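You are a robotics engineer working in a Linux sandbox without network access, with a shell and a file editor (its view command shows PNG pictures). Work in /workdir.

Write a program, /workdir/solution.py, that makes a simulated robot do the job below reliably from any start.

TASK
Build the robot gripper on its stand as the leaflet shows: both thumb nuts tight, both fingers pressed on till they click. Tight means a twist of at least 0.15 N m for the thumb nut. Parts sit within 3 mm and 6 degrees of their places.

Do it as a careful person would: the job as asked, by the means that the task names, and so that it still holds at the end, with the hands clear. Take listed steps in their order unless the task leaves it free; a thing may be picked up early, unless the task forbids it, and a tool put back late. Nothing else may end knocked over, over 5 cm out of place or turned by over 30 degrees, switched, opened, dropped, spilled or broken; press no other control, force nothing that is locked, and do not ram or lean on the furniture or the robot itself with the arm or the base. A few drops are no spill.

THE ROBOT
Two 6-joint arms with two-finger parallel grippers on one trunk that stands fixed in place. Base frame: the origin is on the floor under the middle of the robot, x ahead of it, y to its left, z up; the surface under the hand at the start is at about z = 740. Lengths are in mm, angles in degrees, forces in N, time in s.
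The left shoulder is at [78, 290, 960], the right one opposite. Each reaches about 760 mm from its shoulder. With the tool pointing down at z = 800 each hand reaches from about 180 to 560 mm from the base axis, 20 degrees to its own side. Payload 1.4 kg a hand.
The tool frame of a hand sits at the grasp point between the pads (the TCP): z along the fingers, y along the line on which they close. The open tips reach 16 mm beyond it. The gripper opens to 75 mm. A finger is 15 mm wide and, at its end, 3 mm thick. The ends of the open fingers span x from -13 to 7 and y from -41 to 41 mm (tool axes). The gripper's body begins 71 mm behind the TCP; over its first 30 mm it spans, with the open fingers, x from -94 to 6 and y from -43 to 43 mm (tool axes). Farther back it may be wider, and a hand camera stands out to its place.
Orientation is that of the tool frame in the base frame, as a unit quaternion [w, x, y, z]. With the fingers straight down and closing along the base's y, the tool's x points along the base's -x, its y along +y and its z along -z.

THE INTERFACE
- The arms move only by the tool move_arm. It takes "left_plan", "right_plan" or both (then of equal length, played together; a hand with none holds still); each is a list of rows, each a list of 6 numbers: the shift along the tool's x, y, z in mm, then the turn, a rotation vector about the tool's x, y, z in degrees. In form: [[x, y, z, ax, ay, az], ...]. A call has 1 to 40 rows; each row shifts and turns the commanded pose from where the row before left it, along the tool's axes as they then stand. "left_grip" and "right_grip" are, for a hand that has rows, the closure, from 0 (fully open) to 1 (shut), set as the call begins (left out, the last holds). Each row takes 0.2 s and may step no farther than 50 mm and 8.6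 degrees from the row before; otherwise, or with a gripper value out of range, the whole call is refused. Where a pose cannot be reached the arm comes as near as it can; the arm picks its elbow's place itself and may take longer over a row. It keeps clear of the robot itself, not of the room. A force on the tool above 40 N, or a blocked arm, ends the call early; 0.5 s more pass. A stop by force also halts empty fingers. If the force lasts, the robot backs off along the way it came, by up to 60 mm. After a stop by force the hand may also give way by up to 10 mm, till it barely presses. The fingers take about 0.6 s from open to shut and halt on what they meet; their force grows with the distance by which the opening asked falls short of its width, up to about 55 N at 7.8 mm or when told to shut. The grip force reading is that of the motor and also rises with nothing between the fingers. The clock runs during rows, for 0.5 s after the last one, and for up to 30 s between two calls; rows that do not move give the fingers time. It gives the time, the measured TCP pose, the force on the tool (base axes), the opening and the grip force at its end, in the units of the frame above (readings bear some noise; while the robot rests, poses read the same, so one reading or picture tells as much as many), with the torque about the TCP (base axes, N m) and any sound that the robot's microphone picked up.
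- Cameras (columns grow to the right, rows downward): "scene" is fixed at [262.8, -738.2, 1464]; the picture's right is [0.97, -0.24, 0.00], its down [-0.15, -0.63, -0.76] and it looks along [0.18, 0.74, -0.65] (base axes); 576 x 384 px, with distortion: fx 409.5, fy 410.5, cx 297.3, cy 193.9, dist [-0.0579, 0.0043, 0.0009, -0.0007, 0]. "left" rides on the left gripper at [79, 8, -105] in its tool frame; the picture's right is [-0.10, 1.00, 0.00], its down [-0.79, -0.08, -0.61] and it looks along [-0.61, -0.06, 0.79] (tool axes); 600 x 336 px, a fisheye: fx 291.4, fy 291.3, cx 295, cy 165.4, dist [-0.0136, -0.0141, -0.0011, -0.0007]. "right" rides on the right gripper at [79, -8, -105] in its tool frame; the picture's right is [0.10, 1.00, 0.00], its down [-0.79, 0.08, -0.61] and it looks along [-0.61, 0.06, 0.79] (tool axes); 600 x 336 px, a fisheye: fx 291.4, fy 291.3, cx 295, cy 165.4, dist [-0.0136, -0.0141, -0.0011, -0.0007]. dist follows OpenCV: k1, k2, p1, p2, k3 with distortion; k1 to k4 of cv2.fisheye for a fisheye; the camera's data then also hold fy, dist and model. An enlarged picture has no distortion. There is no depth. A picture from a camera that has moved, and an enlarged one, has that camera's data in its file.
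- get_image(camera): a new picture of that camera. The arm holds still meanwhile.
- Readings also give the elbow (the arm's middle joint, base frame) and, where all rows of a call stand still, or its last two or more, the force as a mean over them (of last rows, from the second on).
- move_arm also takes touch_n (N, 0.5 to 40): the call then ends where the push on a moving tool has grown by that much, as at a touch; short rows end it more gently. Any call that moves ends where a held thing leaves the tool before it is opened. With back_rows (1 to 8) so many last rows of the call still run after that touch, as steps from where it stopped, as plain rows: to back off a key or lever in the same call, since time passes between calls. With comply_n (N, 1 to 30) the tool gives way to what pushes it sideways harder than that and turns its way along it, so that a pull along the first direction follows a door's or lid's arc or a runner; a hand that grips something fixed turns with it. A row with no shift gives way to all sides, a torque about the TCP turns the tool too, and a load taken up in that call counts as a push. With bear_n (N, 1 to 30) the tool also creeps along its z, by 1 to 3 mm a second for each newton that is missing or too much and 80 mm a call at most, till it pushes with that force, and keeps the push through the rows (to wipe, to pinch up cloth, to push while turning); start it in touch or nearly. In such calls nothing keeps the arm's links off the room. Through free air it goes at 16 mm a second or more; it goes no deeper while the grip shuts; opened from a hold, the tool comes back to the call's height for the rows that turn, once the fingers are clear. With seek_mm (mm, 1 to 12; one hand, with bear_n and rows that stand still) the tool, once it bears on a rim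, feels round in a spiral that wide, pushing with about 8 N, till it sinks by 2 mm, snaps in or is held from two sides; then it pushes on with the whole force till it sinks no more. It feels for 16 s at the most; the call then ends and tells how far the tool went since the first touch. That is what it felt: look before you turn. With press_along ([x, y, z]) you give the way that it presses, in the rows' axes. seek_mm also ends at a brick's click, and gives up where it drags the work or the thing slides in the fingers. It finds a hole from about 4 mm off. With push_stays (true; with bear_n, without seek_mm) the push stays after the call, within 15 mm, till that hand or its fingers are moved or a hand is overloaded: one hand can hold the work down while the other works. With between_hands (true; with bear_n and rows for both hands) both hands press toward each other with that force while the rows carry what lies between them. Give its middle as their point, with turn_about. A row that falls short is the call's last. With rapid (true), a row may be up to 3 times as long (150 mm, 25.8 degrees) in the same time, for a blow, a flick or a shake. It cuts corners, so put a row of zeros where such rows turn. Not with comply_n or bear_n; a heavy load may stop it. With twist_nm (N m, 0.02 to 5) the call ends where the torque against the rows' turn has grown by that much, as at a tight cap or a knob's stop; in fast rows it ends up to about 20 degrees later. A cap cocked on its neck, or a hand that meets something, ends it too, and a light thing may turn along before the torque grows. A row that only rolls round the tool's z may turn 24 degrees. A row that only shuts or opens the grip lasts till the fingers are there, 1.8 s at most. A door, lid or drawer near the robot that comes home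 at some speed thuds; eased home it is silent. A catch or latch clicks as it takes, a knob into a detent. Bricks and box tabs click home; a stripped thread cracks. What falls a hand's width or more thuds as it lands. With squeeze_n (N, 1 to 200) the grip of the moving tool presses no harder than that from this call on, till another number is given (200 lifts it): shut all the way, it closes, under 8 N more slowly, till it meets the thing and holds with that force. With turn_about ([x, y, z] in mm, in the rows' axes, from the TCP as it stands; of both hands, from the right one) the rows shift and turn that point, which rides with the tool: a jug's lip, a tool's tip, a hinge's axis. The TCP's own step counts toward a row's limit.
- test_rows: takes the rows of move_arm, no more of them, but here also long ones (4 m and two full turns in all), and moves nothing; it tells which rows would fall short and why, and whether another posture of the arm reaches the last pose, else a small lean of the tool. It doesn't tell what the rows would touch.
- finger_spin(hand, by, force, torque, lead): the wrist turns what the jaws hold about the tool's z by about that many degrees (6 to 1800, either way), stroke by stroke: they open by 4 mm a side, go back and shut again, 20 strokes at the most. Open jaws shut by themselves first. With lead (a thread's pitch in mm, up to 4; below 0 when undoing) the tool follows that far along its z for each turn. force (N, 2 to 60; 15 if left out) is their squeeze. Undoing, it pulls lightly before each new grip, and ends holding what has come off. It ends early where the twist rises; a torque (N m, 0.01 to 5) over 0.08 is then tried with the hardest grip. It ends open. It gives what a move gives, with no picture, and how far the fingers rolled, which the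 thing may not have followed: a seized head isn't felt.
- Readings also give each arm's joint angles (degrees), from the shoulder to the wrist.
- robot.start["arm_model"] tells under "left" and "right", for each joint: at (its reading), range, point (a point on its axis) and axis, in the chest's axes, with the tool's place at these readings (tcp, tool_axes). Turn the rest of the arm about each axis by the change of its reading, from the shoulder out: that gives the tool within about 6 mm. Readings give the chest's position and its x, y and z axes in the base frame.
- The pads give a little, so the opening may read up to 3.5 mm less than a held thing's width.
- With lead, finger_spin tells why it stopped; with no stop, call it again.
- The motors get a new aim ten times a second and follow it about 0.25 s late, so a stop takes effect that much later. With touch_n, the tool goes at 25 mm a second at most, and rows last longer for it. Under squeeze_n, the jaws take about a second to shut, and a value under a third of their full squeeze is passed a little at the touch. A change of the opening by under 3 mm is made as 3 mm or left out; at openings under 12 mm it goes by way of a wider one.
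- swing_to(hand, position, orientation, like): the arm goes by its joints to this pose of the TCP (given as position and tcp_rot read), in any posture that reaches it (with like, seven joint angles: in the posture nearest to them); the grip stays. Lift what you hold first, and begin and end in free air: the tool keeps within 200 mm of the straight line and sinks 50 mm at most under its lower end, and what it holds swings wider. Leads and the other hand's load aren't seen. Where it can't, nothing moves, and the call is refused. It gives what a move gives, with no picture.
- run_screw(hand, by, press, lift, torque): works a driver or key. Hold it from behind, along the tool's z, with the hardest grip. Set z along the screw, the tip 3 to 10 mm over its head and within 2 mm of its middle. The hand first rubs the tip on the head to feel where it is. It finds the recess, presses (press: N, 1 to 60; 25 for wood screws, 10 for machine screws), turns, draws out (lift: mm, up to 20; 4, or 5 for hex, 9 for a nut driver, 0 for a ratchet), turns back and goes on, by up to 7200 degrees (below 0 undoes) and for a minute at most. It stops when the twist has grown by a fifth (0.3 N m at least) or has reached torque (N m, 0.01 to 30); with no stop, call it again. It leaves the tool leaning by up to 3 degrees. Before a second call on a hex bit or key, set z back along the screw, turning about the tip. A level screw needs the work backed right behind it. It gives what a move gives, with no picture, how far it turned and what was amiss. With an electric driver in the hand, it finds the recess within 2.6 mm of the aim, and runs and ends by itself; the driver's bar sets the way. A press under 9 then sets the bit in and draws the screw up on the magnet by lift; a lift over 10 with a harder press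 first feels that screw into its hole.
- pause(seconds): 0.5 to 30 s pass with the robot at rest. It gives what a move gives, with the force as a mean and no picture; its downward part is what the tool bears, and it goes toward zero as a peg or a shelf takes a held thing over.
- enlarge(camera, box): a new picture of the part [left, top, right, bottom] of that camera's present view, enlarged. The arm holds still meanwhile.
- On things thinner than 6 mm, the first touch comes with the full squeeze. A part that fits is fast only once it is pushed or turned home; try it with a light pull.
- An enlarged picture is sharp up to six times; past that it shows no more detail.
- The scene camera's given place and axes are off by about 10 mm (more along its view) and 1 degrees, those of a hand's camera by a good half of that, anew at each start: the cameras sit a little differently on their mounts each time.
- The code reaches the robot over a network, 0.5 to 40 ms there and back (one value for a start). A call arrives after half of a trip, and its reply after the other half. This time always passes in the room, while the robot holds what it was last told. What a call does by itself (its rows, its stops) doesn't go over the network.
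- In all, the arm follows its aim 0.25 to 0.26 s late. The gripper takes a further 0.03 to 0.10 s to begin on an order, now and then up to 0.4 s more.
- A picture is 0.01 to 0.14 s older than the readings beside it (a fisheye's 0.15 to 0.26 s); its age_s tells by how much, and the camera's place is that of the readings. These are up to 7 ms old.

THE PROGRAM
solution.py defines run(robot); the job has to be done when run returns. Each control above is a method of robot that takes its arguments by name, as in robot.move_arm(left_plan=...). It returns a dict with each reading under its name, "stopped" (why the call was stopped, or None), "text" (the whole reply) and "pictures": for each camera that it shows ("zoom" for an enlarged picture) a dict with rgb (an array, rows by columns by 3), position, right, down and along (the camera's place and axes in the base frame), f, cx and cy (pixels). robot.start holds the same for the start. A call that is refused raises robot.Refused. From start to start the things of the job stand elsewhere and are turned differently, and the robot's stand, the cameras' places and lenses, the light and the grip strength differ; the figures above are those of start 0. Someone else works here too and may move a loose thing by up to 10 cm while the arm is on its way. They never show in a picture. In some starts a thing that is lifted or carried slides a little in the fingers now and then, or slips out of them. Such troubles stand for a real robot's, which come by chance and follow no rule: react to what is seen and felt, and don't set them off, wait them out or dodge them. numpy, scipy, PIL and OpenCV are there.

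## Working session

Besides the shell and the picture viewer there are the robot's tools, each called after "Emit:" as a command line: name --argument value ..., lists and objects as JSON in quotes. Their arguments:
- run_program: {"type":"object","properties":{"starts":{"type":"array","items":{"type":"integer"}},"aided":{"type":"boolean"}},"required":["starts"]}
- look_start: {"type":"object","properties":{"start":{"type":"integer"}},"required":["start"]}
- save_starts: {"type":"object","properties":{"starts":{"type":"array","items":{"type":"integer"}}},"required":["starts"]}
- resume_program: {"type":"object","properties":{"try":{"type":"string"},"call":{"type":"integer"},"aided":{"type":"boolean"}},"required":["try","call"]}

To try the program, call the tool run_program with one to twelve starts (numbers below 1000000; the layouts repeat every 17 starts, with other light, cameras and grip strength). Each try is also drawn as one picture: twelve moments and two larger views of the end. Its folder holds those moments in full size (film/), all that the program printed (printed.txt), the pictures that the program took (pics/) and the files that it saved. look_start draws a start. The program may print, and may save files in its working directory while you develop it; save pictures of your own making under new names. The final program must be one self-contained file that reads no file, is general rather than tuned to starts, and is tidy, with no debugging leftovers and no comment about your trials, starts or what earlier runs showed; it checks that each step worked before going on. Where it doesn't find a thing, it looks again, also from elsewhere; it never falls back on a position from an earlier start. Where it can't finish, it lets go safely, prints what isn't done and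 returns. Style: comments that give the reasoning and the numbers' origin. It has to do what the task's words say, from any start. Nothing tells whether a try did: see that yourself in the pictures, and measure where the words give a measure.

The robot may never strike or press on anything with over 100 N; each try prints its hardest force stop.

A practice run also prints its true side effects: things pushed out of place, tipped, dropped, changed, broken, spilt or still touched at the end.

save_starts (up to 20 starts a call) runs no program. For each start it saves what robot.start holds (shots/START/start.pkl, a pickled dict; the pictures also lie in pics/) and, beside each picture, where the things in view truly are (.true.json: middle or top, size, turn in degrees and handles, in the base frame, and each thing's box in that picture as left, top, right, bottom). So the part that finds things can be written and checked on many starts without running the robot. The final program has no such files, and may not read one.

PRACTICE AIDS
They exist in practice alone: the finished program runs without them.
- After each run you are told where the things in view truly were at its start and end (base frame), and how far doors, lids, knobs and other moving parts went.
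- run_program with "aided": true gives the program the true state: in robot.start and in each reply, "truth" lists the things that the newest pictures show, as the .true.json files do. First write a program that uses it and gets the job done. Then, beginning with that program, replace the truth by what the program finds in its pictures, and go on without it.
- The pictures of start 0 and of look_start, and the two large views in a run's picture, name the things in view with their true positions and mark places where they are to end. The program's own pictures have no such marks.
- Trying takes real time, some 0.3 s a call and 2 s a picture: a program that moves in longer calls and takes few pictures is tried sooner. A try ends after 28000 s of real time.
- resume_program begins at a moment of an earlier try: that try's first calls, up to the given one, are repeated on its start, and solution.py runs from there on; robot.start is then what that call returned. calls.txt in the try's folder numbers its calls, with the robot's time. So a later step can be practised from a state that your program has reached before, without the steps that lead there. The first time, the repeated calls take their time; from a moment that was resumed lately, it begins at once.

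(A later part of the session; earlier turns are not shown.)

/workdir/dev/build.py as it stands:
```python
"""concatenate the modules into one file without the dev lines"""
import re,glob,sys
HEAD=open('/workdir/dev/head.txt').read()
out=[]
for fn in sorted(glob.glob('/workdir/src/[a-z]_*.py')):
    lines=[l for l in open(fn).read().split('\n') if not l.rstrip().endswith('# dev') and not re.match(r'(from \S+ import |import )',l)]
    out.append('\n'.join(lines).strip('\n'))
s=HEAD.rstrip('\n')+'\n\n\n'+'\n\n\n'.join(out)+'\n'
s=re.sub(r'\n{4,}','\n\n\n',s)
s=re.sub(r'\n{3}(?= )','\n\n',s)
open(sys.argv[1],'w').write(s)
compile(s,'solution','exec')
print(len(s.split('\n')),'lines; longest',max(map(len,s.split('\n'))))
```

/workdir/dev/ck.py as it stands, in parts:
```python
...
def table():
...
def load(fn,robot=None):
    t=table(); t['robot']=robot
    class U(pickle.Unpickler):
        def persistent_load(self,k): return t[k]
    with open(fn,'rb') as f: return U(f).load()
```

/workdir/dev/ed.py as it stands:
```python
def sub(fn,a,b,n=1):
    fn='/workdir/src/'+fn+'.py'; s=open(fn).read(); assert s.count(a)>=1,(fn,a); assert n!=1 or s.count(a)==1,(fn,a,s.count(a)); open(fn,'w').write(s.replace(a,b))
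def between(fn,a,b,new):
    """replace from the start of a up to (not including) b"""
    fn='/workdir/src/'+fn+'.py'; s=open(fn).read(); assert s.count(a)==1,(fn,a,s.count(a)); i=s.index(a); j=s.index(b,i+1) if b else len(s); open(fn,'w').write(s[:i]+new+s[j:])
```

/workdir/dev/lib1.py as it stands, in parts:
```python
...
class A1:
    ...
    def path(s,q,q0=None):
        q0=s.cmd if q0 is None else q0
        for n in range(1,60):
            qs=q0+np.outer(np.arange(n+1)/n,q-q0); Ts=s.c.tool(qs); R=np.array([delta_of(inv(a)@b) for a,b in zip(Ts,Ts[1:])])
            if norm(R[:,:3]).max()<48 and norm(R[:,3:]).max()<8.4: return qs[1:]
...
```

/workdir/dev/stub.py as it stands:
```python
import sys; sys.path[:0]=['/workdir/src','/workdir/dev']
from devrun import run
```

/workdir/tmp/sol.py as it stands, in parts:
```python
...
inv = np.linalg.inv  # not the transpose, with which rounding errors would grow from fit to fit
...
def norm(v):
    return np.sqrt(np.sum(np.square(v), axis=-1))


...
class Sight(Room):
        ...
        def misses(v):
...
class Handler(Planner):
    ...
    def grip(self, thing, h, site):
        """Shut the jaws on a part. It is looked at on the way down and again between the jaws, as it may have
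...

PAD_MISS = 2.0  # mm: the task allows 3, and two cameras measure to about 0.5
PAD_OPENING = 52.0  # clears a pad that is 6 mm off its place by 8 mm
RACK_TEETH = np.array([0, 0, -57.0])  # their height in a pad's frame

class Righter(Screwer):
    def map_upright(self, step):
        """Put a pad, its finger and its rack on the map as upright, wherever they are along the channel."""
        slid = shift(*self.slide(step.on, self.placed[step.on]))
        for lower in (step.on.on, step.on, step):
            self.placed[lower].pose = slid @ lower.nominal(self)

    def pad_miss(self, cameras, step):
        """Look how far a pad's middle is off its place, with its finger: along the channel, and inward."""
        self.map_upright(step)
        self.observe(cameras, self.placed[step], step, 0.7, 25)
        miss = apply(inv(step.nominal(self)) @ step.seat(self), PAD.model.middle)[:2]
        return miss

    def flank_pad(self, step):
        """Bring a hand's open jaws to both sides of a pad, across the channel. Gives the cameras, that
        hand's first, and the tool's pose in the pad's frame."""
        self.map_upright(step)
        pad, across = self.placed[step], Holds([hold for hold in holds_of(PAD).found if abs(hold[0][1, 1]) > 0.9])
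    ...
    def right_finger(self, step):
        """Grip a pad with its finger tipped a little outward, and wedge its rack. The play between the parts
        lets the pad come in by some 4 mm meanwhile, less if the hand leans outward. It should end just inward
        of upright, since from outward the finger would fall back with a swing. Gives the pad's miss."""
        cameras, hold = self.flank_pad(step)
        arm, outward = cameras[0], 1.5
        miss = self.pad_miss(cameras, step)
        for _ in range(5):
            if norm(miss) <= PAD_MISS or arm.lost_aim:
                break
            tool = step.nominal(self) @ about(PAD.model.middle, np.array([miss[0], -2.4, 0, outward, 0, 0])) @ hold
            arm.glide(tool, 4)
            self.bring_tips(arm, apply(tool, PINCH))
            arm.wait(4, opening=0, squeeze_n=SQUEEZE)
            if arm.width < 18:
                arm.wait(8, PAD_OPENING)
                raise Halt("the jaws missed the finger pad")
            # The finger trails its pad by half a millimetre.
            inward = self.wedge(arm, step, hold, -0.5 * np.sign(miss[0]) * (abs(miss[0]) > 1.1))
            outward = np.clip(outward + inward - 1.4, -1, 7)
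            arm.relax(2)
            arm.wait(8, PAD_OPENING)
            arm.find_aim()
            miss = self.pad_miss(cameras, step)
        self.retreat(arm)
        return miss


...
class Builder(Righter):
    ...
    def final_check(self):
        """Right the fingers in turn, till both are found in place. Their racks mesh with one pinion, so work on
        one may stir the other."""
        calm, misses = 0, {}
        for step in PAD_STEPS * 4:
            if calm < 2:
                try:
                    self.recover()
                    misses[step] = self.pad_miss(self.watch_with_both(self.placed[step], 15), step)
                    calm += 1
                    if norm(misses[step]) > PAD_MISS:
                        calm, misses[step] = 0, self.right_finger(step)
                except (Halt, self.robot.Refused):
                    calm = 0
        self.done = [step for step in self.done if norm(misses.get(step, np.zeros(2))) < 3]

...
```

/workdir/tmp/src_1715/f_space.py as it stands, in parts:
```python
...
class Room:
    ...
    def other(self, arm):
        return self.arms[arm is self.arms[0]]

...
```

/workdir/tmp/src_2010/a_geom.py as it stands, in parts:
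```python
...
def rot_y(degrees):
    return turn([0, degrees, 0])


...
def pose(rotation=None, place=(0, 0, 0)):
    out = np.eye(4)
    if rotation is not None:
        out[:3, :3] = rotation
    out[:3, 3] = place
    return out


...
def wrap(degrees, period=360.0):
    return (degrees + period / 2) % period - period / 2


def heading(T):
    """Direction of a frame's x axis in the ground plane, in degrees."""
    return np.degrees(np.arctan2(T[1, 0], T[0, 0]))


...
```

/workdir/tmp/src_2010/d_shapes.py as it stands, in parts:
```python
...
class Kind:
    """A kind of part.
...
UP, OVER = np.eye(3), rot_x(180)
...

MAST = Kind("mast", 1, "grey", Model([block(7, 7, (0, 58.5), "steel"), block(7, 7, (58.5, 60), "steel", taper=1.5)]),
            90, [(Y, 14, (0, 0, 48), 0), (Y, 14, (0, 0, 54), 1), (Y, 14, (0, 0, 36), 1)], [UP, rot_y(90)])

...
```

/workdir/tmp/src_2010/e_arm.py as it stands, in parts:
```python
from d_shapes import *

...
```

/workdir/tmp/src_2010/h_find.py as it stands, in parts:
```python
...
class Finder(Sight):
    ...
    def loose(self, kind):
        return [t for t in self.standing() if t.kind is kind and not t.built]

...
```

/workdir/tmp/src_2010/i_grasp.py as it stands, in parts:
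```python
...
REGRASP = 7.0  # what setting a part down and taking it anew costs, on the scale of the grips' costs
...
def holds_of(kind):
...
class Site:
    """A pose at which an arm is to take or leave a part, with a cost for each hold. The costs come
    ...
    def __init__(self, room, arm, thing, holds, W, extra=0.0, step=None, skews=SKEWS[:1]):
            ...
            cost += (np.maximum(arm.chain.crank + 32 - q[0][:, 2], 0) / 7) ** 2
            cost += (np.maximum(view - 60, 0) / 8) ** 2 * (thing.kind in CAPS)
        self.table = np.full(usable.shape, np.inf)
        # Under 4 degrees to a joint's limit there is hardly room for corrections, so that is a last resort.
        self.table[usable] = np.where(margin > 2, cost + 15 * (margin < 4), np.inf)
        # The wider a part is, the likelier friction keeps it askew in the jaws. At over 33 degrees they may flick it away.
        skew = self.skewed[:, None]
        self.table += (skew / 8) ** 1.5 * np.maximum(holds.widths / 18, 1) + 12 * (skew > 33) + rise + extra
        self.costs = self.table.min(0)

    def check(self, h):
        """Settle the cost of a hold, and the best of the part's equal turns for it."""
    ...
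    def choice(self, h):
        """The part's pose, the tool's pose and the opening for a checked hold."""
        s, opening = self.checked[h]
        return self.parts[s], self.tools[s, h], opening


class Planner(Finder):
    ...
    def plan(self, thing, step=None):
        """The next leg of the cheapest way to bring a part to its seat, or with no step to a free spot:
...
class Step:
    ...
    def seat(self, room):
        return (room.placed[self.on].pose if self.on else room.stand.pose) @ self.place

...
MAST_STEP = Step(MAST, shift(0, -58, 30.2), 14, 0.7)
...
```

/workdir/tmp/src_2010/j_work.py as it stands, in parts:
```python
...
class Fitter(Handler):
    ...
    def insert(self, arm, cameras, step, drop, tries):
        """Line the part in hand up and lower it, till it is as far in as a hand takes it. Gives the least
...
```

```bash
cd /workdir && cat > dev/masttest.py <<'EOF'
from sv import *
from i_grasp import *
import ck,time,devlog,io,glob
for f in sorted(glob.glob('runs/05[0-4]_start*/ck_15.pkl')):
    try: n,c=ck.load(f)
    except Exception as e: print(f,'x',e); continue
    c.shunned=[]; t=c.loose(MAST)[0]; devlog.S.f=io.StringIO(); t0=time.time()
    try:
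        c.plan(t,MAST_STEP); p=devlog.S.path
        a=heading(p[0][1].choice(p[0][0])[0]@inv(t.pose)); b=heading(p[-1][1].choice(p[-1][0])[0]@inv(MAST_STEP.seat(c)))
        print(f[5:17],round(heading(t.pose)),'turn',round(wrap(b-a)),devlog.S.f.getvalue()[17:-1],round(time.time()-t0,1),flush=True)
    except Halt as e: print(f,'FAIL')
EOF
python dev/masttest.py 2>&1 | tee tmp/mast_a.txt | cut -c1-200; sed -n 60,125p src/j_work.py
```

```text
050_start114 -78 turn 90 mast@[546, 74, 775]/0.68 4.65 [[l [546.  74.] 14 40 1.60] [l seat 14 40 3.05]] 0.8
050_start116 -87 turn 90 mast@[440, 206, 775]/0.77 2.75 [[l [440. 206.] 14 40 1.59] [l seat 14 40 1.17]] 0.7
050_start118 -55 turn 90 mast@[514, 93, 775]/0.83 2.64 [[l [514.  93.] 14 40 1.56] [l seat 14 40 1.08]] 0.6
050_start120 -113 turn 0 mast@[456, 68, 775]/0.74 3.85 [[l [456.  68.] 14 30 1.14] [l seat 14 30 1.72]] 1.0
050_start123 -126 turn 0 mast@[485, 106, 775]/0.79 3.28 [[l [485. 106.] 14 40 1.70] [l seat 14 40 1.57]] 0.9
050_start124 -61 turn 90 mast@[579, 161, 775]/0.78 2.41 [[l [579. 161.] 14 40 1.51] [l seat 14 40 0.90]] 0.2
051_start121 -59 turn 90 mast@[556, 147, 775]/0.62 3.09 [[l [556. 147.] 14 40 1.66] [l seat 14 40 1.43]] 0.3
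051_start122 -92 turn 0 mast@[583, 76, 775]/0.66 2.56 [[l [583.  76.] 14 40 1.54] [l seat 14 40 1.01]] 0.2
051_start125 -114 turn 0 mast@[558, 302, 775]/0.83 2.68 [[l [558. 302.] 14 40 1.57] [l seat 14 40 1.11]] 0.7
051_start128 -100 turn 90 mast@[554, 145, 775]/0.79 3.80 [[l [554. 145.] 14 40 2.83] [l seat 14 40 0.97]] 0.8
runs/051_start129/ck_15.pkl FAIL
051_start130 -55 turn 0 mast@[472, 111, 775]/0.69 2.39 [[r [472. 111.] 14 40 1.51] [r seat 14 40 0.88]] 0.7
051_start132 -84 turn 0 mast@[566, 169, 776]/0.62 2.52 [[l [566. 169.] 14 40 1.54] [l seat 14 40 0.98]] 0.3
051_start136 -102 turn 0 mast@[555, 168, 775]/0.74 2.86 [[l [555. 168.] 14 40 1.61] [l seat 14 40 1.25]] 0.3
051_start143 -98 turn 0 mast@[638, 111, 775]/0.81 2.46 [[l [638. 111.] 14 40 1.52] [l seat 14 40 0.94]] 0.0
054_start170 -102 turn 0 mast@[556, 167, 775]/0.90 3.08 [[l [556. 167.] 14 40 1.66] [l seat 14 40 1.42]] 0.3
054_start171 -113 turn 0 mast@[456, 68, 775]/0.83 4.11 [[l [456.  68.] 14 40 1.65] [l seat 14 40 2.46]] 1.0
054_start173 -92 turn 0 mast@[584, 76, 775]/0.63 2.77 [[l [584.  76.] 14 40 1.59] [l seat 14 40 1.18]] 0.2
054_start174 -126 turn 0 mast@[486, 106, 775]/0.76 2.91 [[l [486. 106.] 14 40 1.62] [l seat 14 40 1.29]] 0.7
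054_start177 -98 turn 0 mast@[637, 112, 775]/0.86 3.36 [[l [637. 112.] 14 40 1.72] [l seat 14 40 1.64]] 0.0
054_start178 -87 turn 0 mast@[442, 95, 775]/0.70 5.03 [[r [442.  95.] 14 40 1.58] [r seat 14 40 3.46]] 1.0
054_start179 -100 turn 0 mast@[554, 144, 775]/0.84 4.08 [[l [554. 144.] 14 40 1.79] [l seat 14 40 1.29]] 0.8
054_start180 -87 turn 90 mast@[553, 118, 775]/0.75 2.37 [[l [553. 118.] 14 40 1.50] [l seat 14 40 0.87]] 0.3
054_start183 -84 turn 90 mast@[567, 169, 775]/0.84 3.14 [[l [567. 169.] 14 40 1.67] [l seat 14 40 1.47]] 0.3
054_start185 -88 turn 0 mast@[519, 116, 775]/0.77 3.62 [[l [519. 116.] 14 40 1.78] [l seat 14 40 1.84]] 0.3
054_start186 -55 turn 90 mast@[516, 93, 775]/0.73 3.08 [[l [516.  93.] 14 40 1.66] [l seat 14 40 1.42]] 0.7
        arm, true_hold, width, skew = site.arm, site.holds.tools[h], site.holds.widths[h], site.skewed[site.checked[h][0]]
        part, tool, opening = site.choice(h)
        hold, closing = inv(thing.pose) @ tool, (inv(thing.pose) @ part @ true_hold)[:3, 1]
        self.travel(arm, arm.chain.joints(tool @ shift(0, 0, -STANDOFF)), opening, rest=0)
        arm.find_aim()
        self.locate(arm, thing, 10, [4, 4, 2, 0.7, 0.7, 5], self.rivals(thing))
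        arm.glide(thing.pose @ hold, 16, rest=2)
        for attempt in range(3):
            if arm.lost_aim:
                raise Halt("the %s hand met something" % arm.side)
            self.locate(arm, thing, 5, [2, 2, 1.2, 0.5, 0.5, 3])
            now, goal = arm.tool(), thing.pose @ hold
            miss = delta_of(inv(now) @ goal)
            LOG(' at grip', miss)  # dev
            if miss[2] > 10:
                raise Halt("the %s hand has landed on something" % arm.side)
            if attempt == 2 or (np.abs(miss) < [2, 1.3, 2, 4, 6, 4]).all():
                break
            arm.nudge(now[:3, 3], (miss.reshape(2, 3) @ now[:3, :3].T).ravel(), np.repeat([0.7, 2.0], 3))
        arm.wait(6, opening=0, squeeze_n=SQUEEZE)
        LOG(' shut', arm.width, width, arm.reply[arm.side + '_grasp_force'])  # dev
        if not width - 4.7 < arm.width < width + 2.3 + skew / 4:
            arm.wait(2, opening)
            self.lose(thing, "the jaws missed the %s, and may have upset it")
        # The jaws have centred the part, and squared it with their faces unless friction has kept it askew.
        found = inv(arm.tool()) @ thing.pose
        twist = np.cross(found[:3, :3] @ closing, Y)
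        twist *= np.degrees(np.arcsin(norm(twist))) / max(norm(twist), 1e-9)
        ways = [about(PINCH, np.r_[0, 0, 0, share * twist]) @ found for share in np.linspace(1, 0, 1 + int(np.ceil(skew / 12)))]
        square, *askew = (shift(0, -apply(G @ hold, PINCH)[1], 0) @ G for G in ways)
        arm.held, arm.span, self.fresh_grip = (thing, square), width, True
        return askew

    def fetch(self, thing, h, site):
        """Take a part up."""
        askew = self.grip(thing, h, site)
        self.lift(site.arm, 28)
        site.arm.forget_fix()
        self.weigh_up(site.arm, askew)

    def lift(self, arm, height):
        """Raise a hand straight up, as far toward a height as it can go."""
        for up in np.linspace(height, 0, 5)[:-1]:
            if arm.margin(arm.chain.joints(shift(0, 0, up) @ arm.tool())) > 1:
                return arm.glide(shift(0, 0, up) @ arm.tool(), 9, rest=2)

    def level(self, thing, known, W):
        """A measured pose, with the height and the lean of a known one. A round part that stands upright
        keeps its heading, too."""
        round_one = not thing.kind.period and abs(known[2, 2]) > 0.9
        level = pose(rot_z(0 if round_one else heading(W @ inv(known)))) @ known
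        return shift(*(apply(W, thing.model.middle) - apply(level, thing.model.middle)) * [1, 1, 0]) @ level

    def nearest_turn(self, kind, A, B):
        """Of the turns that leave a part as it is, the one that brings B nearest to A."""
        M = A[:2, :3] @ B[:2, :3].T
        angle = np.degrees(np.arctan2(M[1, 0] - M[0, 1], M[0, 0] + M[1, 1]))
        return pose(rot_z(angle - wrap(angle, kind.period) if kind.period else angle))

    def weigh_up(self, arm, others=()):
        """Measure how a part sits in the jaws. It can have slid along them and swung about their axis."""
        self.check_hold(arm)
        thing, G = arm.held
        model = thing.model
        picture = arm.picture(apply(arm.tool() @ G, model.middle), model.radius + 20)
        hiders, eye = self.hiders(picture, [thing]), inv(arm.mount())
```

```bash
cd /workdir && tail -12 runs/051_start129/log.txt | cut -c1-220; cat runs/051_start129/printed.txt | tail -3; cat > tmp/e2.py <<'EOF'
import sys; sys.path.insert(0,'/workdir/dev')
from ed import *
sub('d_shapes','''            90, [(Y, 14, (0, 0, 48), 0), (Y, 14, (0, 0, 54), 1), (Y, 14, (0, 0, 36), 1)], [UP, rot_y(90)])''',
'''            90, [(axis, 14, (0, 0, z), cost) for axis in (X, Y) for z, cost in ((48, 0), (54, 1), (36, 1))], [UP, rot_y(90)])''')
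sub('i_grasp','''        self.costs = self.table.min(0)

    def check''','''        if thing.kind is MAST:
            # It looks the same after a quarter turn, but is kept the way round that it was laid out if a grip allows.
            self.table[1::2] += 0.7 * REGRASP
        self.costs = self.table.min(0)

    def check''')
EOF
python tmp/e2.py; python dev/masttest.py 2>&1 | tee tmp/mast_b.txt | cut -c1-200
```

```text
    ~~~~~~~^^^^^^^^^^^^^^^^
  File "/workdir/src/l_main.py", line 98, in bring
    if self.leg(thing, step):
       ~~~~~~~~^^^^^^^^^^^^^
  File "/workdir/src/l_main.py", line 56, in leg
    h, site = self.plan(thing, step)
              ~~~~~~~~~^^^^^^^^^^^^^
  File "/workdir/src/i_grasp.py", line 204, in plan
    raise Stuck("no grip brings the %s to its place" % thing.kind.name)
i_grasp.Stuck: no grip brings the mast to its place

1092 1511.9 checkpoint fail cpu 225.20
done 15
050_start114 -78 turn 0 mast@[546, 74, 775]/0.68 4.65 [[l [546.  74.] 14 40 1.60] [l seat 14 40 3.05]] 0.8
050_start116 -87 turn 0 mast@[440, 206, 775]/0.77 2.75 [[l [440. 206.] 14 40 1.59] [l seat 14 40 1.17]] 0.9
050_start118 -55 turn 0 mast@[514, 93, 775]/0.83 3.93 [[l [514.  93.] 14 40 2.85] [l seat 14 40 1.08]] 1.0
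050_start120 -113 turn 0 mast@[456, 68, 775]/0.74 3.85 [[l [456.  68.] 14 30 1.14] [l seat 14 30 1.72]] 1.2
050_start123 -126 turn 0 mast@[485, 106, 775]/0.79 3.28 [[l [485. 106.] 14 40 1.70] [l seat 14 40 1.57]] 1.2
050_start124 -61 turn 90 mast@[579, 161, 775]/0.78 7.31 [[l [579. 161.] 14 40 6.41] [l seat 14 40 0.90]] 0.9
051_start121 -59 turn 90 mast@[556, 147, 775]/0.62 7.99 [[l [556. 147.] 14 40 6.56] [l seat 14 40 1.43]] 1.0
051_start122 -92 turn 0 mast@[583, 76, 775]/0.66 2.56 [[l [583.  76.] 14 40 1.54] [l seat 14 40 1.01]] 0.2
051_start125 -114 turn 0 mast@[558, 302, 775]/0.83 2.68 [[l [558. 302.] 14 40 1.57] [l seat 14 40 1.11]] 1.0
051_start128 -100 turn 0 mast@[554, 145, 775]/0.79 3.89 [[l [554. 145.] 14 40 1.93] [l seat 14 40 0.97]] 1.2
runs/051_start129/ck_15.pkl FAIL
051_start130 -55 turn 0 mast@[472, 111, 775]/0.69 2.39 [[r [472. 111.] 14 40 1.51] [r seat 14 40 0.88]] 0.9
051_start132 -84 turn 0 mast@[566, 169, 776]/0.62 2.52 [[l [566. 169.] 14 40 1.54] [l seat 14 40 0.98]] 0.5
051_start136 -102 turn 0 mast@[555, 168, 775]/0.74 2.86 [[l [555. 168.] 14 40 1.61] [l seat 14 40 1.25]] 0.5
051_start143 -98 turn 0 mast@[638, 111, 775]/0.81 2.46 [[l [638. 111.] 14 40 1.52] [l seat 14 40 0.94]] 0.1
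054_start170 -102 turn 0 mast@[556, 167, 775]/0.90 3.08 [[l [556. 167.] 14 40 1.66] [l seat 14 40 1.42]] 0.5
054_start171 -113 turn 0 mast@[456, 68, 775]/0.83 4.11 [[l [456.  68.] 14 40 1.65] [l seat 14 40 2.46]] 1.2
054_start173 -92 turn 0 mast@[584, 76, 775]/0.63 2.77 [[l [584.  76.] 14 40 1.59] [l seat 14 40 1.18]] 0.2
054_start174 -126 turn 0 mast@[486, 106, 775]/0.76 2.91 [[l [486. 106.] 14 40 1.62] [l seat 14 40 1.29]] 1.0
054_start177 -98 turn 0 mast@[637, 112, 775]/0.86 3.36 [[l [637. 112.] 14 40 1.72] [l seat 14 40 1.64]] 0.1
054_start178 -87 turn 0 mast@[442, 95, 775]/0.70 5.03 [[r [442.  95.] 14 40 1.58] [r seat 14 40 3.46]] 1.5
054_start179 -100 turn 0 mast@[554, 144, 775]/0.84 4.08 [[l [554. 144.] 14 40 1.79] [l seat 14 40 1.29]] 1.2
054_start180 -87 turn 0 mast@[553, 118, 775]/0.75 2.37 [[l [553. 118.] 14 40 1.50] [l seat 14 40 0.87]] 0.4
054_start183 -84 turn 0 mast@[567, 169, 775]/0.84 3.14 [[l [567. 169.] 14 40 1.67] [l seat 14 40 1.47]] 0.5
054_start185 -88 turn 0 mast@[519, 116, 775]/0.77 3.62 [[l [519. 116.] 14 40 1.78] [l seat 14 40 1.84]] 0.4
054_start186 -55 turn 0 mast@[516, 93, 775]/0.73 3.34 [[l [516.  93.] 14 30 1.14] [l seat 14 30 1.20]] 0.9
```

```bash
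cd /workdir && cat > tmp/t2.py <<'EOF'
import sys; sys.path[:0]=['/workdir/src','/workdir/dev']
from sv import *
from i_grasp import *
import i_grasp,ck,devlog,io
n,c=ck.load('runs/051_start129/ck_15.pkl')
print([t for t in c.things if not t.built]); t=c.loose(MAST)[0]; print(t.pose.round(2), c.table)
for f in ('050_start124','051_start121'):
    n,c=ck.load('runs/%s/ck_15.pkl'%f); c.shunned=[]; t=c.loose(MAST)[0]
    H=holds_of(MAST)
    for arm in c.arms:
        a=Site(c,arm,t,H,t.pose); b=Site(c,arm,t,H,MAST_STEP.seat(c),0.,MAST_STEP)
        a.table[1::2]=np.inf; b.table[1::2]=np.inf; a.costs=a.table.min(0); b.costs=b.table.min(0)
        tot=a.costs+b.costs+H.costs
        out=[]
        for h in np.argsort(tot)[:60]:
            if tot[h]<np.inf:
                a.check(h); b.check(h); out.append((round(a.costs[h]+b.costs[h]+H.costs[h],1),round(a.costs[h],1),round(b.costs[h],1),round(tot[h],1)))
        print(f,arm.side,[tuple(map(float,o)) for o in sorted(out)[:3]])
EOF
python tmp/t2.py
```

```text
[fix@[453, -46, 799]/1.00, fix@[550, 143, 748]/0.83, camera@[273, -431, 752]/0.68, fix@[520, -314, 748]/0.83, mast@[288, -417, 746]/0.69]
[[   0.      0.79    0.61  269.79]
 [  -0.      0.61   -0.79 -393.32]
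 [  -1.      0.      0.    746.47]
 [   0.      0.      0.      1.  ]] 739.4720742260298
050_start124 left [(inf, 1.0, inf, 1.5), (inf, 1.0, inf, 1.5), (inf, 1.1, inf, 0.9)]
050_start124 right [(inf, inf, 7.1, 13.4), (inf, inf, 7.1, 13.4), (inf, inf, 7.1, 14.3)]
051_start121 left [(10.6, 3.0, 6.6, 6.9), (10.6, 3.0, 6.6, 6.9), (12.0, 3.0, 6.3, 8.6)]
051_start121 right [(inf, inf, 4.2, 7.0), (inf, inf, 4.2, 7.0), (inf, inf, 4.2, 7.9)]
```

```bash
cd /workdir && cat > tmp/e3.py <<'EOF'
import sys; sys.path.insert(0,'/workdir/dev')
from ed import *
sub('d_shapes','''MAST = Kind("mast", 1,''','''# The mast looks the same after a quarter turn, but goes in the way round that it was laid out.
MAST = Kind("mast", 1,''')
sub('d_shapes','''            90, [(axis, 14, (0, 0, z), cost) for axis in (X, Y) for z, cost in ((48, 0), (54, 1), (36, 1))], [UP, rot_y(90)])''',
'''            180, [(axis, 14, (0, 0, z), cost) for axis in (X, Y) for z, cost in ((48, 0), (54, 1), (36, 1))],
            [UP, rot_y(90)], pattern=90.0)''')
sub('i_grasp','''        if thing.kind is MAST:
            # It looks the same after a quarter turn, but is kept the way round that it was laid out if a grip allows.
            self.table[1::2] += 0.7 * REGRASP
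''','')
EOF
python tmp/e3.py; python dev/masttest.py 2>&1 | tee tmp/mast_c.txt | cut -c1-220; sed -n 36,54p src/d_shapes.py; sed -n 40,58p src/j_work.py; grep -n "pattern" src/*.py | cut -c1-160
```

```text
050_start114 -78 turn 0 mast@[546, 74, 775]/0.68 4.65 [[l [546.  74.] 14 40 1.60] [l seat 14 40 3.05]] 0.7
050_start116 -87 turn 0 mast@[440, 206, 775]/0.77 2.75 [[l [440. 206.] 14 40 1.59] [l seat 14 40 1.17]] 0.7
050_start118 -55 turn 0 mast@[514, 93, 775]/0.83 3.93 [[l [514.  93.] 14 40 2.85] [l seat 14 40 1.08]] 0.8
050_start120 -113 turn 0 mast@[456, 68, 775]/0.74 3.85 [[l [456.  68.] 14 30 1.14] [l seat 14 30 1.72]] 0.7
050_start123 -126 turn 0 mast@[485, 106, 775]/0.79 3.28 [[l [485. 106.] 14 40 1.70] [l seat 14 40 1.57]] 0.8
050_start124 -61 turn 0 mast@[579, 161, 775]/0.78 10.23 [[l [579. 161.] 14 20 1.26] [l [340. 340.] 14 20 0.20] [l [340. 340.] 14 40 0.88] [l seat 14 40 0.90]] 1.3
051_start121 -59 turn 0 mast@[556, 147, 775]/0.62 10.55 [[l [556. 147.] 14 50 3.00] [l seat 14 50 6.55]] 0.7
051_start122 -92 turn 0 mast@[583, 76, 775]/0.66 2.56 [[l [583.  76.] 14 40 1.54] [l seat 14 40 1.01]] 0.2
051_start125 -114 turn 0 mast@[558, 302, 775]/0.83 2.68 [[l [558. 302.] 14 40 1.57] [l seat 14 40 1.11]] 0.7
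051_start128 -100 turn 0 mast@[554, 145, 775]/0.79 3.89 [[l [554. 145.] 14 40 1.93] [l seat 14 40 0.97]] 0.9
runs/051_start129/ck_15.pkl FAIL
051_start130 -55 turn 0 mast@[472, 111, 775]/0.69 2.39 [[r [472. 111.] 14 40 1.51] [r seat 14 40 0.88]] 0.7
051_start132 -84 turn 0 mast@[566, 169, 776]/0.62 2.52 [[l [566. 169.] 14 40 1.54] [l seat 14 40 0.98]] 0.3
051_start136 -102 turn 0 mast@[555, 168, 775]/0.74 2.86 [[l [555. 168.] 14 40 1.61] [l seat 14 40 1.25]] 0.3
051_start143 -98 turn 0 mast@[638, 111, 775]/0.81 2.46 [[l [638. 111.] 14 40 1.52] [l seat 14 40 0.94]] 0.0
054_start170 -102 turn 0 mast@[556, 167, 775]/0.90 3.08 [[l [556. 167.] 14 40 1.66] [l seat 14 40 1.42]] 0.3
054_start171 -113 turn 0 mast@[456, 68, 775]/0.83 4.11 [[l [456.  68.] 14 40 1.65] [l seat 14 40 2.46]] 0.7
054_start173 -92 turn 0 mast@[584, 76, 775]/0.63 2.77 [[l [584.  76.] 14 40 1.59] [l seat 14 40 1.18]] 0.1
054_start174 -126 turn 0 mast@[486, 106, 775]/0.76 2.91 [[l [486. 106.] 14 40 1.62] [l seat 14 40 1.29]] 0.7
054_start177 -98 turn 0 mast@[637, 112, 775]/0.86 3.36 [[l [637. 112.] 14 40 1.72] [l seat 14 40 1.64]] 0.0
054_start178 -87 turn 0 mast@[442, 95, 775]/0.70 5.03 [[r [442.  95.] 14 40 1.58] [r seat 14 40 3.46]] 0.8
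054_start179 -100 turn 0 mast@[554, 144, 775]/0.84 4.08 [[l [554. 144.] 14 40 1.79] [l seat 14 40 1.29]] 0.9
054_start180 -87 turn 0 mast@[553, 118, 775]/0.75 2.37 [[l [553. 118.] 14 40 1.50] [l seat 14 40 0.87]] 0.3
054_start183 -84 turn 0 mast@[567, 169, 775]/0.84 3.14 [[l [567. 169.] 14 40 1.67] [l seat 14 40 1.47]] 0.3
054_start185 -88 turn 0 mast@[519, 116, 775]/0.77 3.62 [[l [519. 116.] 14 40 1.78] [l seat 14 40 1.84]] 0.3
054_start186 -55 turn 0 mast@[516, 93, 775]/0.73 3.34 [[l [516.  93.] 14 30 1.14] [l seat 14 30 1.20]] 0.7

class Kind:
    """A kind of part.

    period: it looks and fits the same after this turn about its z axis (0: it is round).
    grips: (axis on which the jaws close, width, point between their tips, how poor a hold it is).
    rests: the ways it can lie on the table, as rotations.
    key: the tint by which it stands out in a picture; "grey" ones do so only by their edges.
    """

    def __init__(self, name, count, key, model, period, grips, rests, pattern=None):
        self.name, self.count, self.key, self.model, self.period, self.grips = name, count, key, model, period, grips
        self.mass = 0.02
        self.members = [(self, model, np.eye(4))]  # what is found when this shape is
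        self.pattern = pattern or period or 360.0  # the turn after which its picture repeats
        self.turns = np.array([pose(rot_z(a)) for a in np.arange(0, 360, period or 15.0)])
        self.rests = [pose(R, (0, 0, -(model.skin() @ R.T)[:, 2].min())) for R in rests]


        thing.pose = self.level(thing, known, W)
        if k:
            raise Halt("the %s lies the other way round" % thing.kind.name)

    def rivals(self, thing):
        """The poses that a part's own may be mistaken for: end for end. Only one that has fallen may be
        upside down or, if it is a pad, which is nearly as wide as it is long, turned by a quarter."""
        kind, found = thing.kind, []
        foot = apply(thing.pose, kind.model.skin())[:, 2].min()
        for angle, half in product(range(0, 360, 90 if kind is PAD else 180), (0, 180)):
            flipped = thing.pose[:3, :3] @ rot_z(half) @ rot_x(angle)
            rest = max(kind.rests, key=lambda rest: rest[2, :3] @ flipped[2])
            if rest[2, :3] @ flipped[2] > 0.97 and (angle + half > 0 if kind.period == 360 else angle and kind in self.fallen):
                W = pose(rot_z(heading(pose(flipped) @ inv(rest)))) @ rest
                found.append(shift(*(thing.middle() - apply(W, kind.model.middle))[:2], foot) @ W)
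        return found

    def grip(self, thing, h, site):
        """Shut the jaws on a part. It is looked at on the way down and again between the jaws, as it may have
src/d_shapes.py:46:    def __init__(self, name, count, key, model, period, grips, rests, pattern=None):
src/d_shapes.py:50:        self.pattern = pattern or period or 360.0  # the turn after which its picture repeats
src/d_shapes.py:85:    0, [(Y, 14, (0, 0, 20.7), 0), (Y, 14, (0, 0, 22), 2)], [UP, OVER, rot_y(90), rot_y(110)], pattern=18.0)
src/d_shapes.py:123:            [UP, rot_y(90)], pattern=90.0)
src/h_find.py:168:            period = 360.0 if abs(rest[2, 2]) < 0.99 else kind.pattern if kind.period or kind.pattern < 360 else 1.0
```

```bash
cd /workdir && grep -n "mast" runs/051_start129/log.txt | cut -c1-200 | head -20; sed -n 195,345p src/h_find.py
```

```text
95:  49   87.5 review [mast@[551, 117, 775]/0.51]
667: 217  393.0   blob grey [409.  -7.] [[mast 0.30] [mast 0.33]]
686: 221  399.5   blob grey [299. 351.] [[mast 0.35] [mast 0.34]]
692: 223  402.0   blob grey [473. 545.] [[mast 0.24]]
705: 229  410.7   blob grey [570.  76.] [[mast 0.32] [mast 0.28]]
707: 229  410.7   blob grey [428. 118.] [[mast 0.44] [mast 0.27]]
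711: 231  413.4   blob grey [426. 108.] [[mast 0.34] [mast 0.24]]
713: 231  413.4   blob grey [ 509. -228.] [[mast 0.37]]
714: 231  413.4   blob grey [558. -43.] [[mast 0.49] [mast 0.31]]
716: 233  416.4 review [mast@[495, -232, 746]/0.32]
723: 235  419.0   blob grey [558. -43.] [[mast 0.36] [mast 0.34]]
724: 235  419.0   blob grey [660. 173.] [[mast 0.21]]
726: 235  419.0   blob grey [578. 139.] [[mast 0.29]]
732: 237  421.8   blob grey [404. -57.] [[mast 0.38] [mast 0.31]]
736: 237  421.8   blob grey [372. 538.] [[mast 0.27]]
753: 241  428.4   blob grey [ 287. -422.] [[mast 0.44]]
755: 241  428.4   blob grey [ 404. -643.] [[mast 0.29] [mast 0.30]]
1598:1051 1452.6 HALT no grip fits the mast as it seems to lie
1605:1053 1457.9   blob grey [ 371. -629.] [[mast 0.29] [mast 0.27]]
1609:1055 1459.9   blob grey [ 435. -668.] [[mast 0.37] [mast 0.45]]
        change, _ = best_shift(picture, [(thing.model, T)], 6 * picture.f / middle[2], hiders)
        slid = on_plane(picture, picture.pixels(apply(change, middle)), thing.middle()[2]) - thing.middle()
        W, result = settle(picture, thing.model, shift(*slid) @ thing.pose, hiders, [3, 3, 0.8, 0.4, 0.4, 4])
        return result.share * likeness(picture, thing.model, inv(picture.pose) @ W, hiders)[0], W

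    def slots(self):
        """The kinds that are laid out in the holder, with their poses there."""
        return [(kind, t.pose @ T) for t in self.things if t.model is HOLDER for kind, _, T in HELD_UP]

    def in_slot(self, thing):
        return any(thing.kind is kind and norm((thing.pose - W)[:3, 3]) < 8 for kind, W in self.slots())

    def weed_out(self, picture):
        """Check the known things against a picture. What was in doubt, or is not where it was, comes off the map
        and has to be found anew; gives those. The holder's wood is plainer to see than what stands in it."""
        doubted = []
        for thing in self.standing([self.stand]):
            seen = not thing.built and thing.model is not REST and self.recheck(picture, thing)
            if seen and not self.in_slot(thing) and (seen[0] < 0.22 or thing.likely < SURE and thing.model is not HOLDER):
                doubted += [t for t in self.things if t is thing or (thing.model is HOLDER and self.in_slot(t))
                            or (t.model is REST and norm(t.middle() - thing.middle()) < 25)]
            elif seen and seen[0] > LIKELY and thing.likely < SURE:
                thing.likely = 1 - (1 - thing.likely) * (1 - seen[0])
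        self.things = [t for t in self.things if t not in doubted]
        LOG('review', doubted)  # dev
        return doubted

    def review(self, picture, wanted):
        """Bring the map up to date with a picture. Gives the places of the blobs that are left unexplained.
        wanted: kinds with the ways they may lie, or None for whatever is missing, any way up."""
        doubted = self.weed_out(picture)
        for kind, W in self.slots():
            if not any(t.kind is kind and (t.built or t.likely >= SURE or self.in_slot(t)) for t in self.things):
                seen = self.recheck(picture, Thing(kind, W))
                LOG('  slot', kind.name, seen and seen[0])  # dev
                if seen and seen[0] > LIKELY:
                    self.enter(kind, W, max(seen[0], SURE), doubted)
        if not wanted:
            known = [t.model for t in self.things]
            wanted = [(kind, rests) for kind, rests in ANY_WAY
                      if all(known.count(model) < (member.count if member else 1) for member, model, _ in kind.members)]
        area, left = self.table_in(picture), []
        rim = ~cv2.erode((area & ~silhouette(picture, [picture.hand])).astype(np.uint8), disc(8), borderValue=0).astype(bool)
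        for key in ("orange", "brass", "blue", "wood", "black", "green", "grey"):
            for blob in self.blobs(picture, key, area)[:8]:
                hiders = self.hiders(picture)
                if silhouette(picture, hiders)[blob[0]].mean() > 0.5:
                    continue
                found = [self.match(picture, blob, kind, rests, hiders) + (kind,) for kind, rests in wanted if kind.key == key]
                _, likely, W, kind = max(found, key=lambda f: f[0], default=(0, 0, None, None))
                LOG('  blob', key, on_plane(picture, blob[1], 750)[:2].round(), [(f[3].name, round(f[1], 2)) for f in found if f[1] > 0.2])  # dev
                if likely > LIKELY and self.within_reach(W[:3, 3]):
                    # A blob that runs out of view may be a corner of something bigger.
                    self.enter(kind, W, likely * (0.85 if rim[blob[0]].any() else 1), doubted)
                elif not rim[blob[0]].any():
                    left.append(on_plane(picture, blob[1], self.table + 10))
        return left

    def enter(self, kind, W, likely, doubted):
        """Note a find, unless it overlaps something more likely. One too many of a kind puts the others in doubt."""
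        for member, model, offset in kind.members:
            new = Thing(member, W @ offset, model, likely)
            for old in doubted:
                if old.model is model and norm(old.middle() - new.middle()) < 12:
                    new.likely = 1 - (1 - likely) * (1 - old.likely)
            clashes = [t for t in self.standing() if norm(t.middle() - new.middle()) < t.model.radius + model.radius
                       and (t.model is model or not any({t.model, model} <= s for s in (HOLDER_SET, REST_SET)))
                       and least_depth(bulk_of(t.model).depth, model, inv(t.pose) @ new.pose) < -2]
            if all(t.likely < new.likely for t in clashes):
                self.things = [t for t in self.things if t not in clashes]
                alike = [t for t in self.standing() if t.model is model and not t.built]
                if sum(t.model is model for t in self.things) >= (member.count if member else 1):
                    for thing in alike if new.likely >= SURE else ():
                        thing.likely = min(thing.likely, 0.5)
                    new.likely = min(new.likely, 0.6)
                self.things.append(new)

    def scan(self, place, wanted, radius=150, turn_taken=0):
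        """Look at a place on the table with the arm that has the easier way there, or on odd turns
        with the other one; gives what review() does."""
        arms = sorted((a for a in self.arms if not a.held), key=lambda a: norm(place - a.chain.foot))
        if turn_taken % 2 and norm(place - arms[-1].chain.foot) < 650:
            arms.reverse()
        distance = (330, 420) if radius > 100 else (220, 340)
        for arm in arms:
            picture = self.look_at(arm, place, radius, distance, (35, 60) if turn_taken else (45, 80))
            if picture:
                return self.review(picture, wanted)
        return []

    def survey(self, places, wanted, needed=KINDS):
        """Look over places until nothing that is needed is missing, and again at all that is in doubt."""
        places, odd, looks = list(places), [], []
        looked = lambda place: sum(norm(place - p) < 35 for p in looks)
        for _ in range(90):
            lacking = any(kind in needed for kind in self.missing())
            doubts = [t.middle() for t in self.standing() if t.likely < SURE and t.kind and looked(t.middle()) < 3]
            odd = [p for p in odd if looked(p) < 2 and all(norm(t.middle() - p) > 0.8 * t.model.radius for t in self.things)]
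            if lacking and places:
                odd += self.scan(places.pop(0), wanted)
            elif doubts or (lacking and odd):
                place = min(doubts or odd, key=lambda p: min(norm(p - a.tool()[:3, 3]) for a in self.arms))
                odd += self.scan(place, wanted, 100, looked(place))
                looks.append(place)
            else:
                break
        for kind in KINDS:
            alike = sorted((t for t in self.things if t.kind is kind), key=lambda t: -t.likely - t.built)
            self.things = [t for t in self.things if t not in alike[kind.count:]]
        for thing in self.things:
            thing.likely = max(thing.likely, SURE)
        return not any(kind in needed for kind in self.missing())

    def tiles(self, offset=0.0):
        """Places about 190 mm apart that cover the table but for the leaflet, in the order of a sweep by each arm."""
        sweep = [(280, 100), (280, 310), (280, 520), (460, 520), (640, 500), (640, 300), (460, 310), (460, 100), (640, 95)]
        places = [np.array([x + offset, side * (y - offset), self.table]) for side in (1, -1) for x, y in sweep]
        return [p for p in places if self.walls[1].depth(p + [0, 0, 5]) > -20]

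    def find_all(self):
        """Find the stand, the arms' errors, the leaflet's easel and the whole kit."""
        self.find_stand()
        self.set_easel(self.stand.pose @ shift(15, 135, 0), 90)  # wherever it may stand
        self.calibrate()
        for _ in range(3):
            corners = [apply(self.stand.pose, [u, 190, 20]) for u in (-210, 210)]
            pictures = [self.look_at(arm, p, 170, (340, 450), (30, 55)) for arm, p in zip(self.arms, corners)]
            if self.find_easel([p for p in pictures if p]):
                break
        if not self.survey(self.tiles(), LAID_OUT):
            self.survey(self.tiles(70), None)
        # The table's edge runs along the stand, and the whole kit is laid out behind it.
        self.front += min(self.inland(apply(t.pose, t.model.corners)).min() for t in self.things)
```

```bash
cd /workdir && cat > tmp/e4.py <<'EOF'
import sys; sys.path.insert(0,'/workdir/dev')
from ed import *
sub('k_tilt','''PAD_MISS = 2.0  # mm: the task allows 3, and two cameras measure to about 0.5
''','')
sub('k_tilt','''class Righter(Screwer):
''','''class Righter(Screwer):
    def __init__(self, robot):
        super().__init__(robot)
        self.rightings = 0

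    def near_enough(self, miss):
        """The task allows a pad 3 mm, and two cameras measure to about 0.5. The aim is 1.5 at first; as each
        grip may also make things worse, it is eased grip by grip."""
        return norm(miss) <= min(1.5 + 0.1 * self.rightings, 2.2)

''')
sub('k_tilt','''            if norm(miss) <= PAD_MISS or arm.lost_aim:
                break
''','''            if self.near_enough(miss) or arm.lost_aim:
                break
            self.rightings += 1
''')
sub('l_main','''if norm(misses[step]) > PAD_MISS:''','''if not self.near_enough(misses[step]):''')
sub('l_main','''        """Right the fingers in turn, till both are found in place. Their racks mesh with one pinion, so work on
        one may stir the other."""''','''        """Right the fingers in turn, till both are found in place, since work on one may stir the other."""''')
EOF
python tmp/e4.py; grep -n PAD_MISS src/*.py; python dev/build.py tmp/sol.py && python dev/lint.py tmp/sol.py; cp solution.py tmp/sol_056.py; cp tmp/sol.py solution.py; diff tmp/sol_056.py solution.py; cp -r src tmp/src_2120
```

```text
3108 lines; longest 130
762a763
> # The mast looks the same after a quarter turn, but goes in the way round that it was laid out.
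764c765,766
<             90, [(Y, 14, (0, 0, 48), 0), (Y, 14, (0, 0, 54), 1), (Y, 14, (0, 0, 36), 1)], [UP, rot_y(90)])
---
>             180, [(axis, 14, (0, 0, z), cost) for axis in (X, Y) for z, cost in ((48, 0), (54, 1), (36, 1))],
>             [UP, rot_y(90)], pattern=90.0)
2815d2816
< PAD_MISS = 2.0  # mm: the task allows 3, and two cameras measure to about 0.5
2820a2822,2830
>     def __init__(self, robot):
>         super().__init__(robot)
>         self.rightings = 0
> 
>     def near_enough(self, miss):
>         """The task allows a pad 3 mm, and two cameras measure to about 0.5. The aim is 1.5 at first; as each
>         grip may also make things worse, it is eased grip by grip."""
>         return norm(miss) <= min(1.5 + 0.1 * self.rightings, 2.2)
> 
2882c2892
<             if norm(miss) <= PAD_MISS or arm.lost_aim:
---
>             if self.near_enough(miss) or arm.lost_aim:
2883a2894
>             self.rightings += 1
3055,3056c3066
<         """Right the fingers in turn, till both are found in place. Their racks mesh with one pinion, so work on
<         one may stir the other."""
---
>         """Right the fingers in turn, till both are found in place, since work on one may stir the other."""
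3064c3074
<                     if norm(misses[step]) > PAD_MISS:
---
>                     if not self.near_enough(misses[step]):
```

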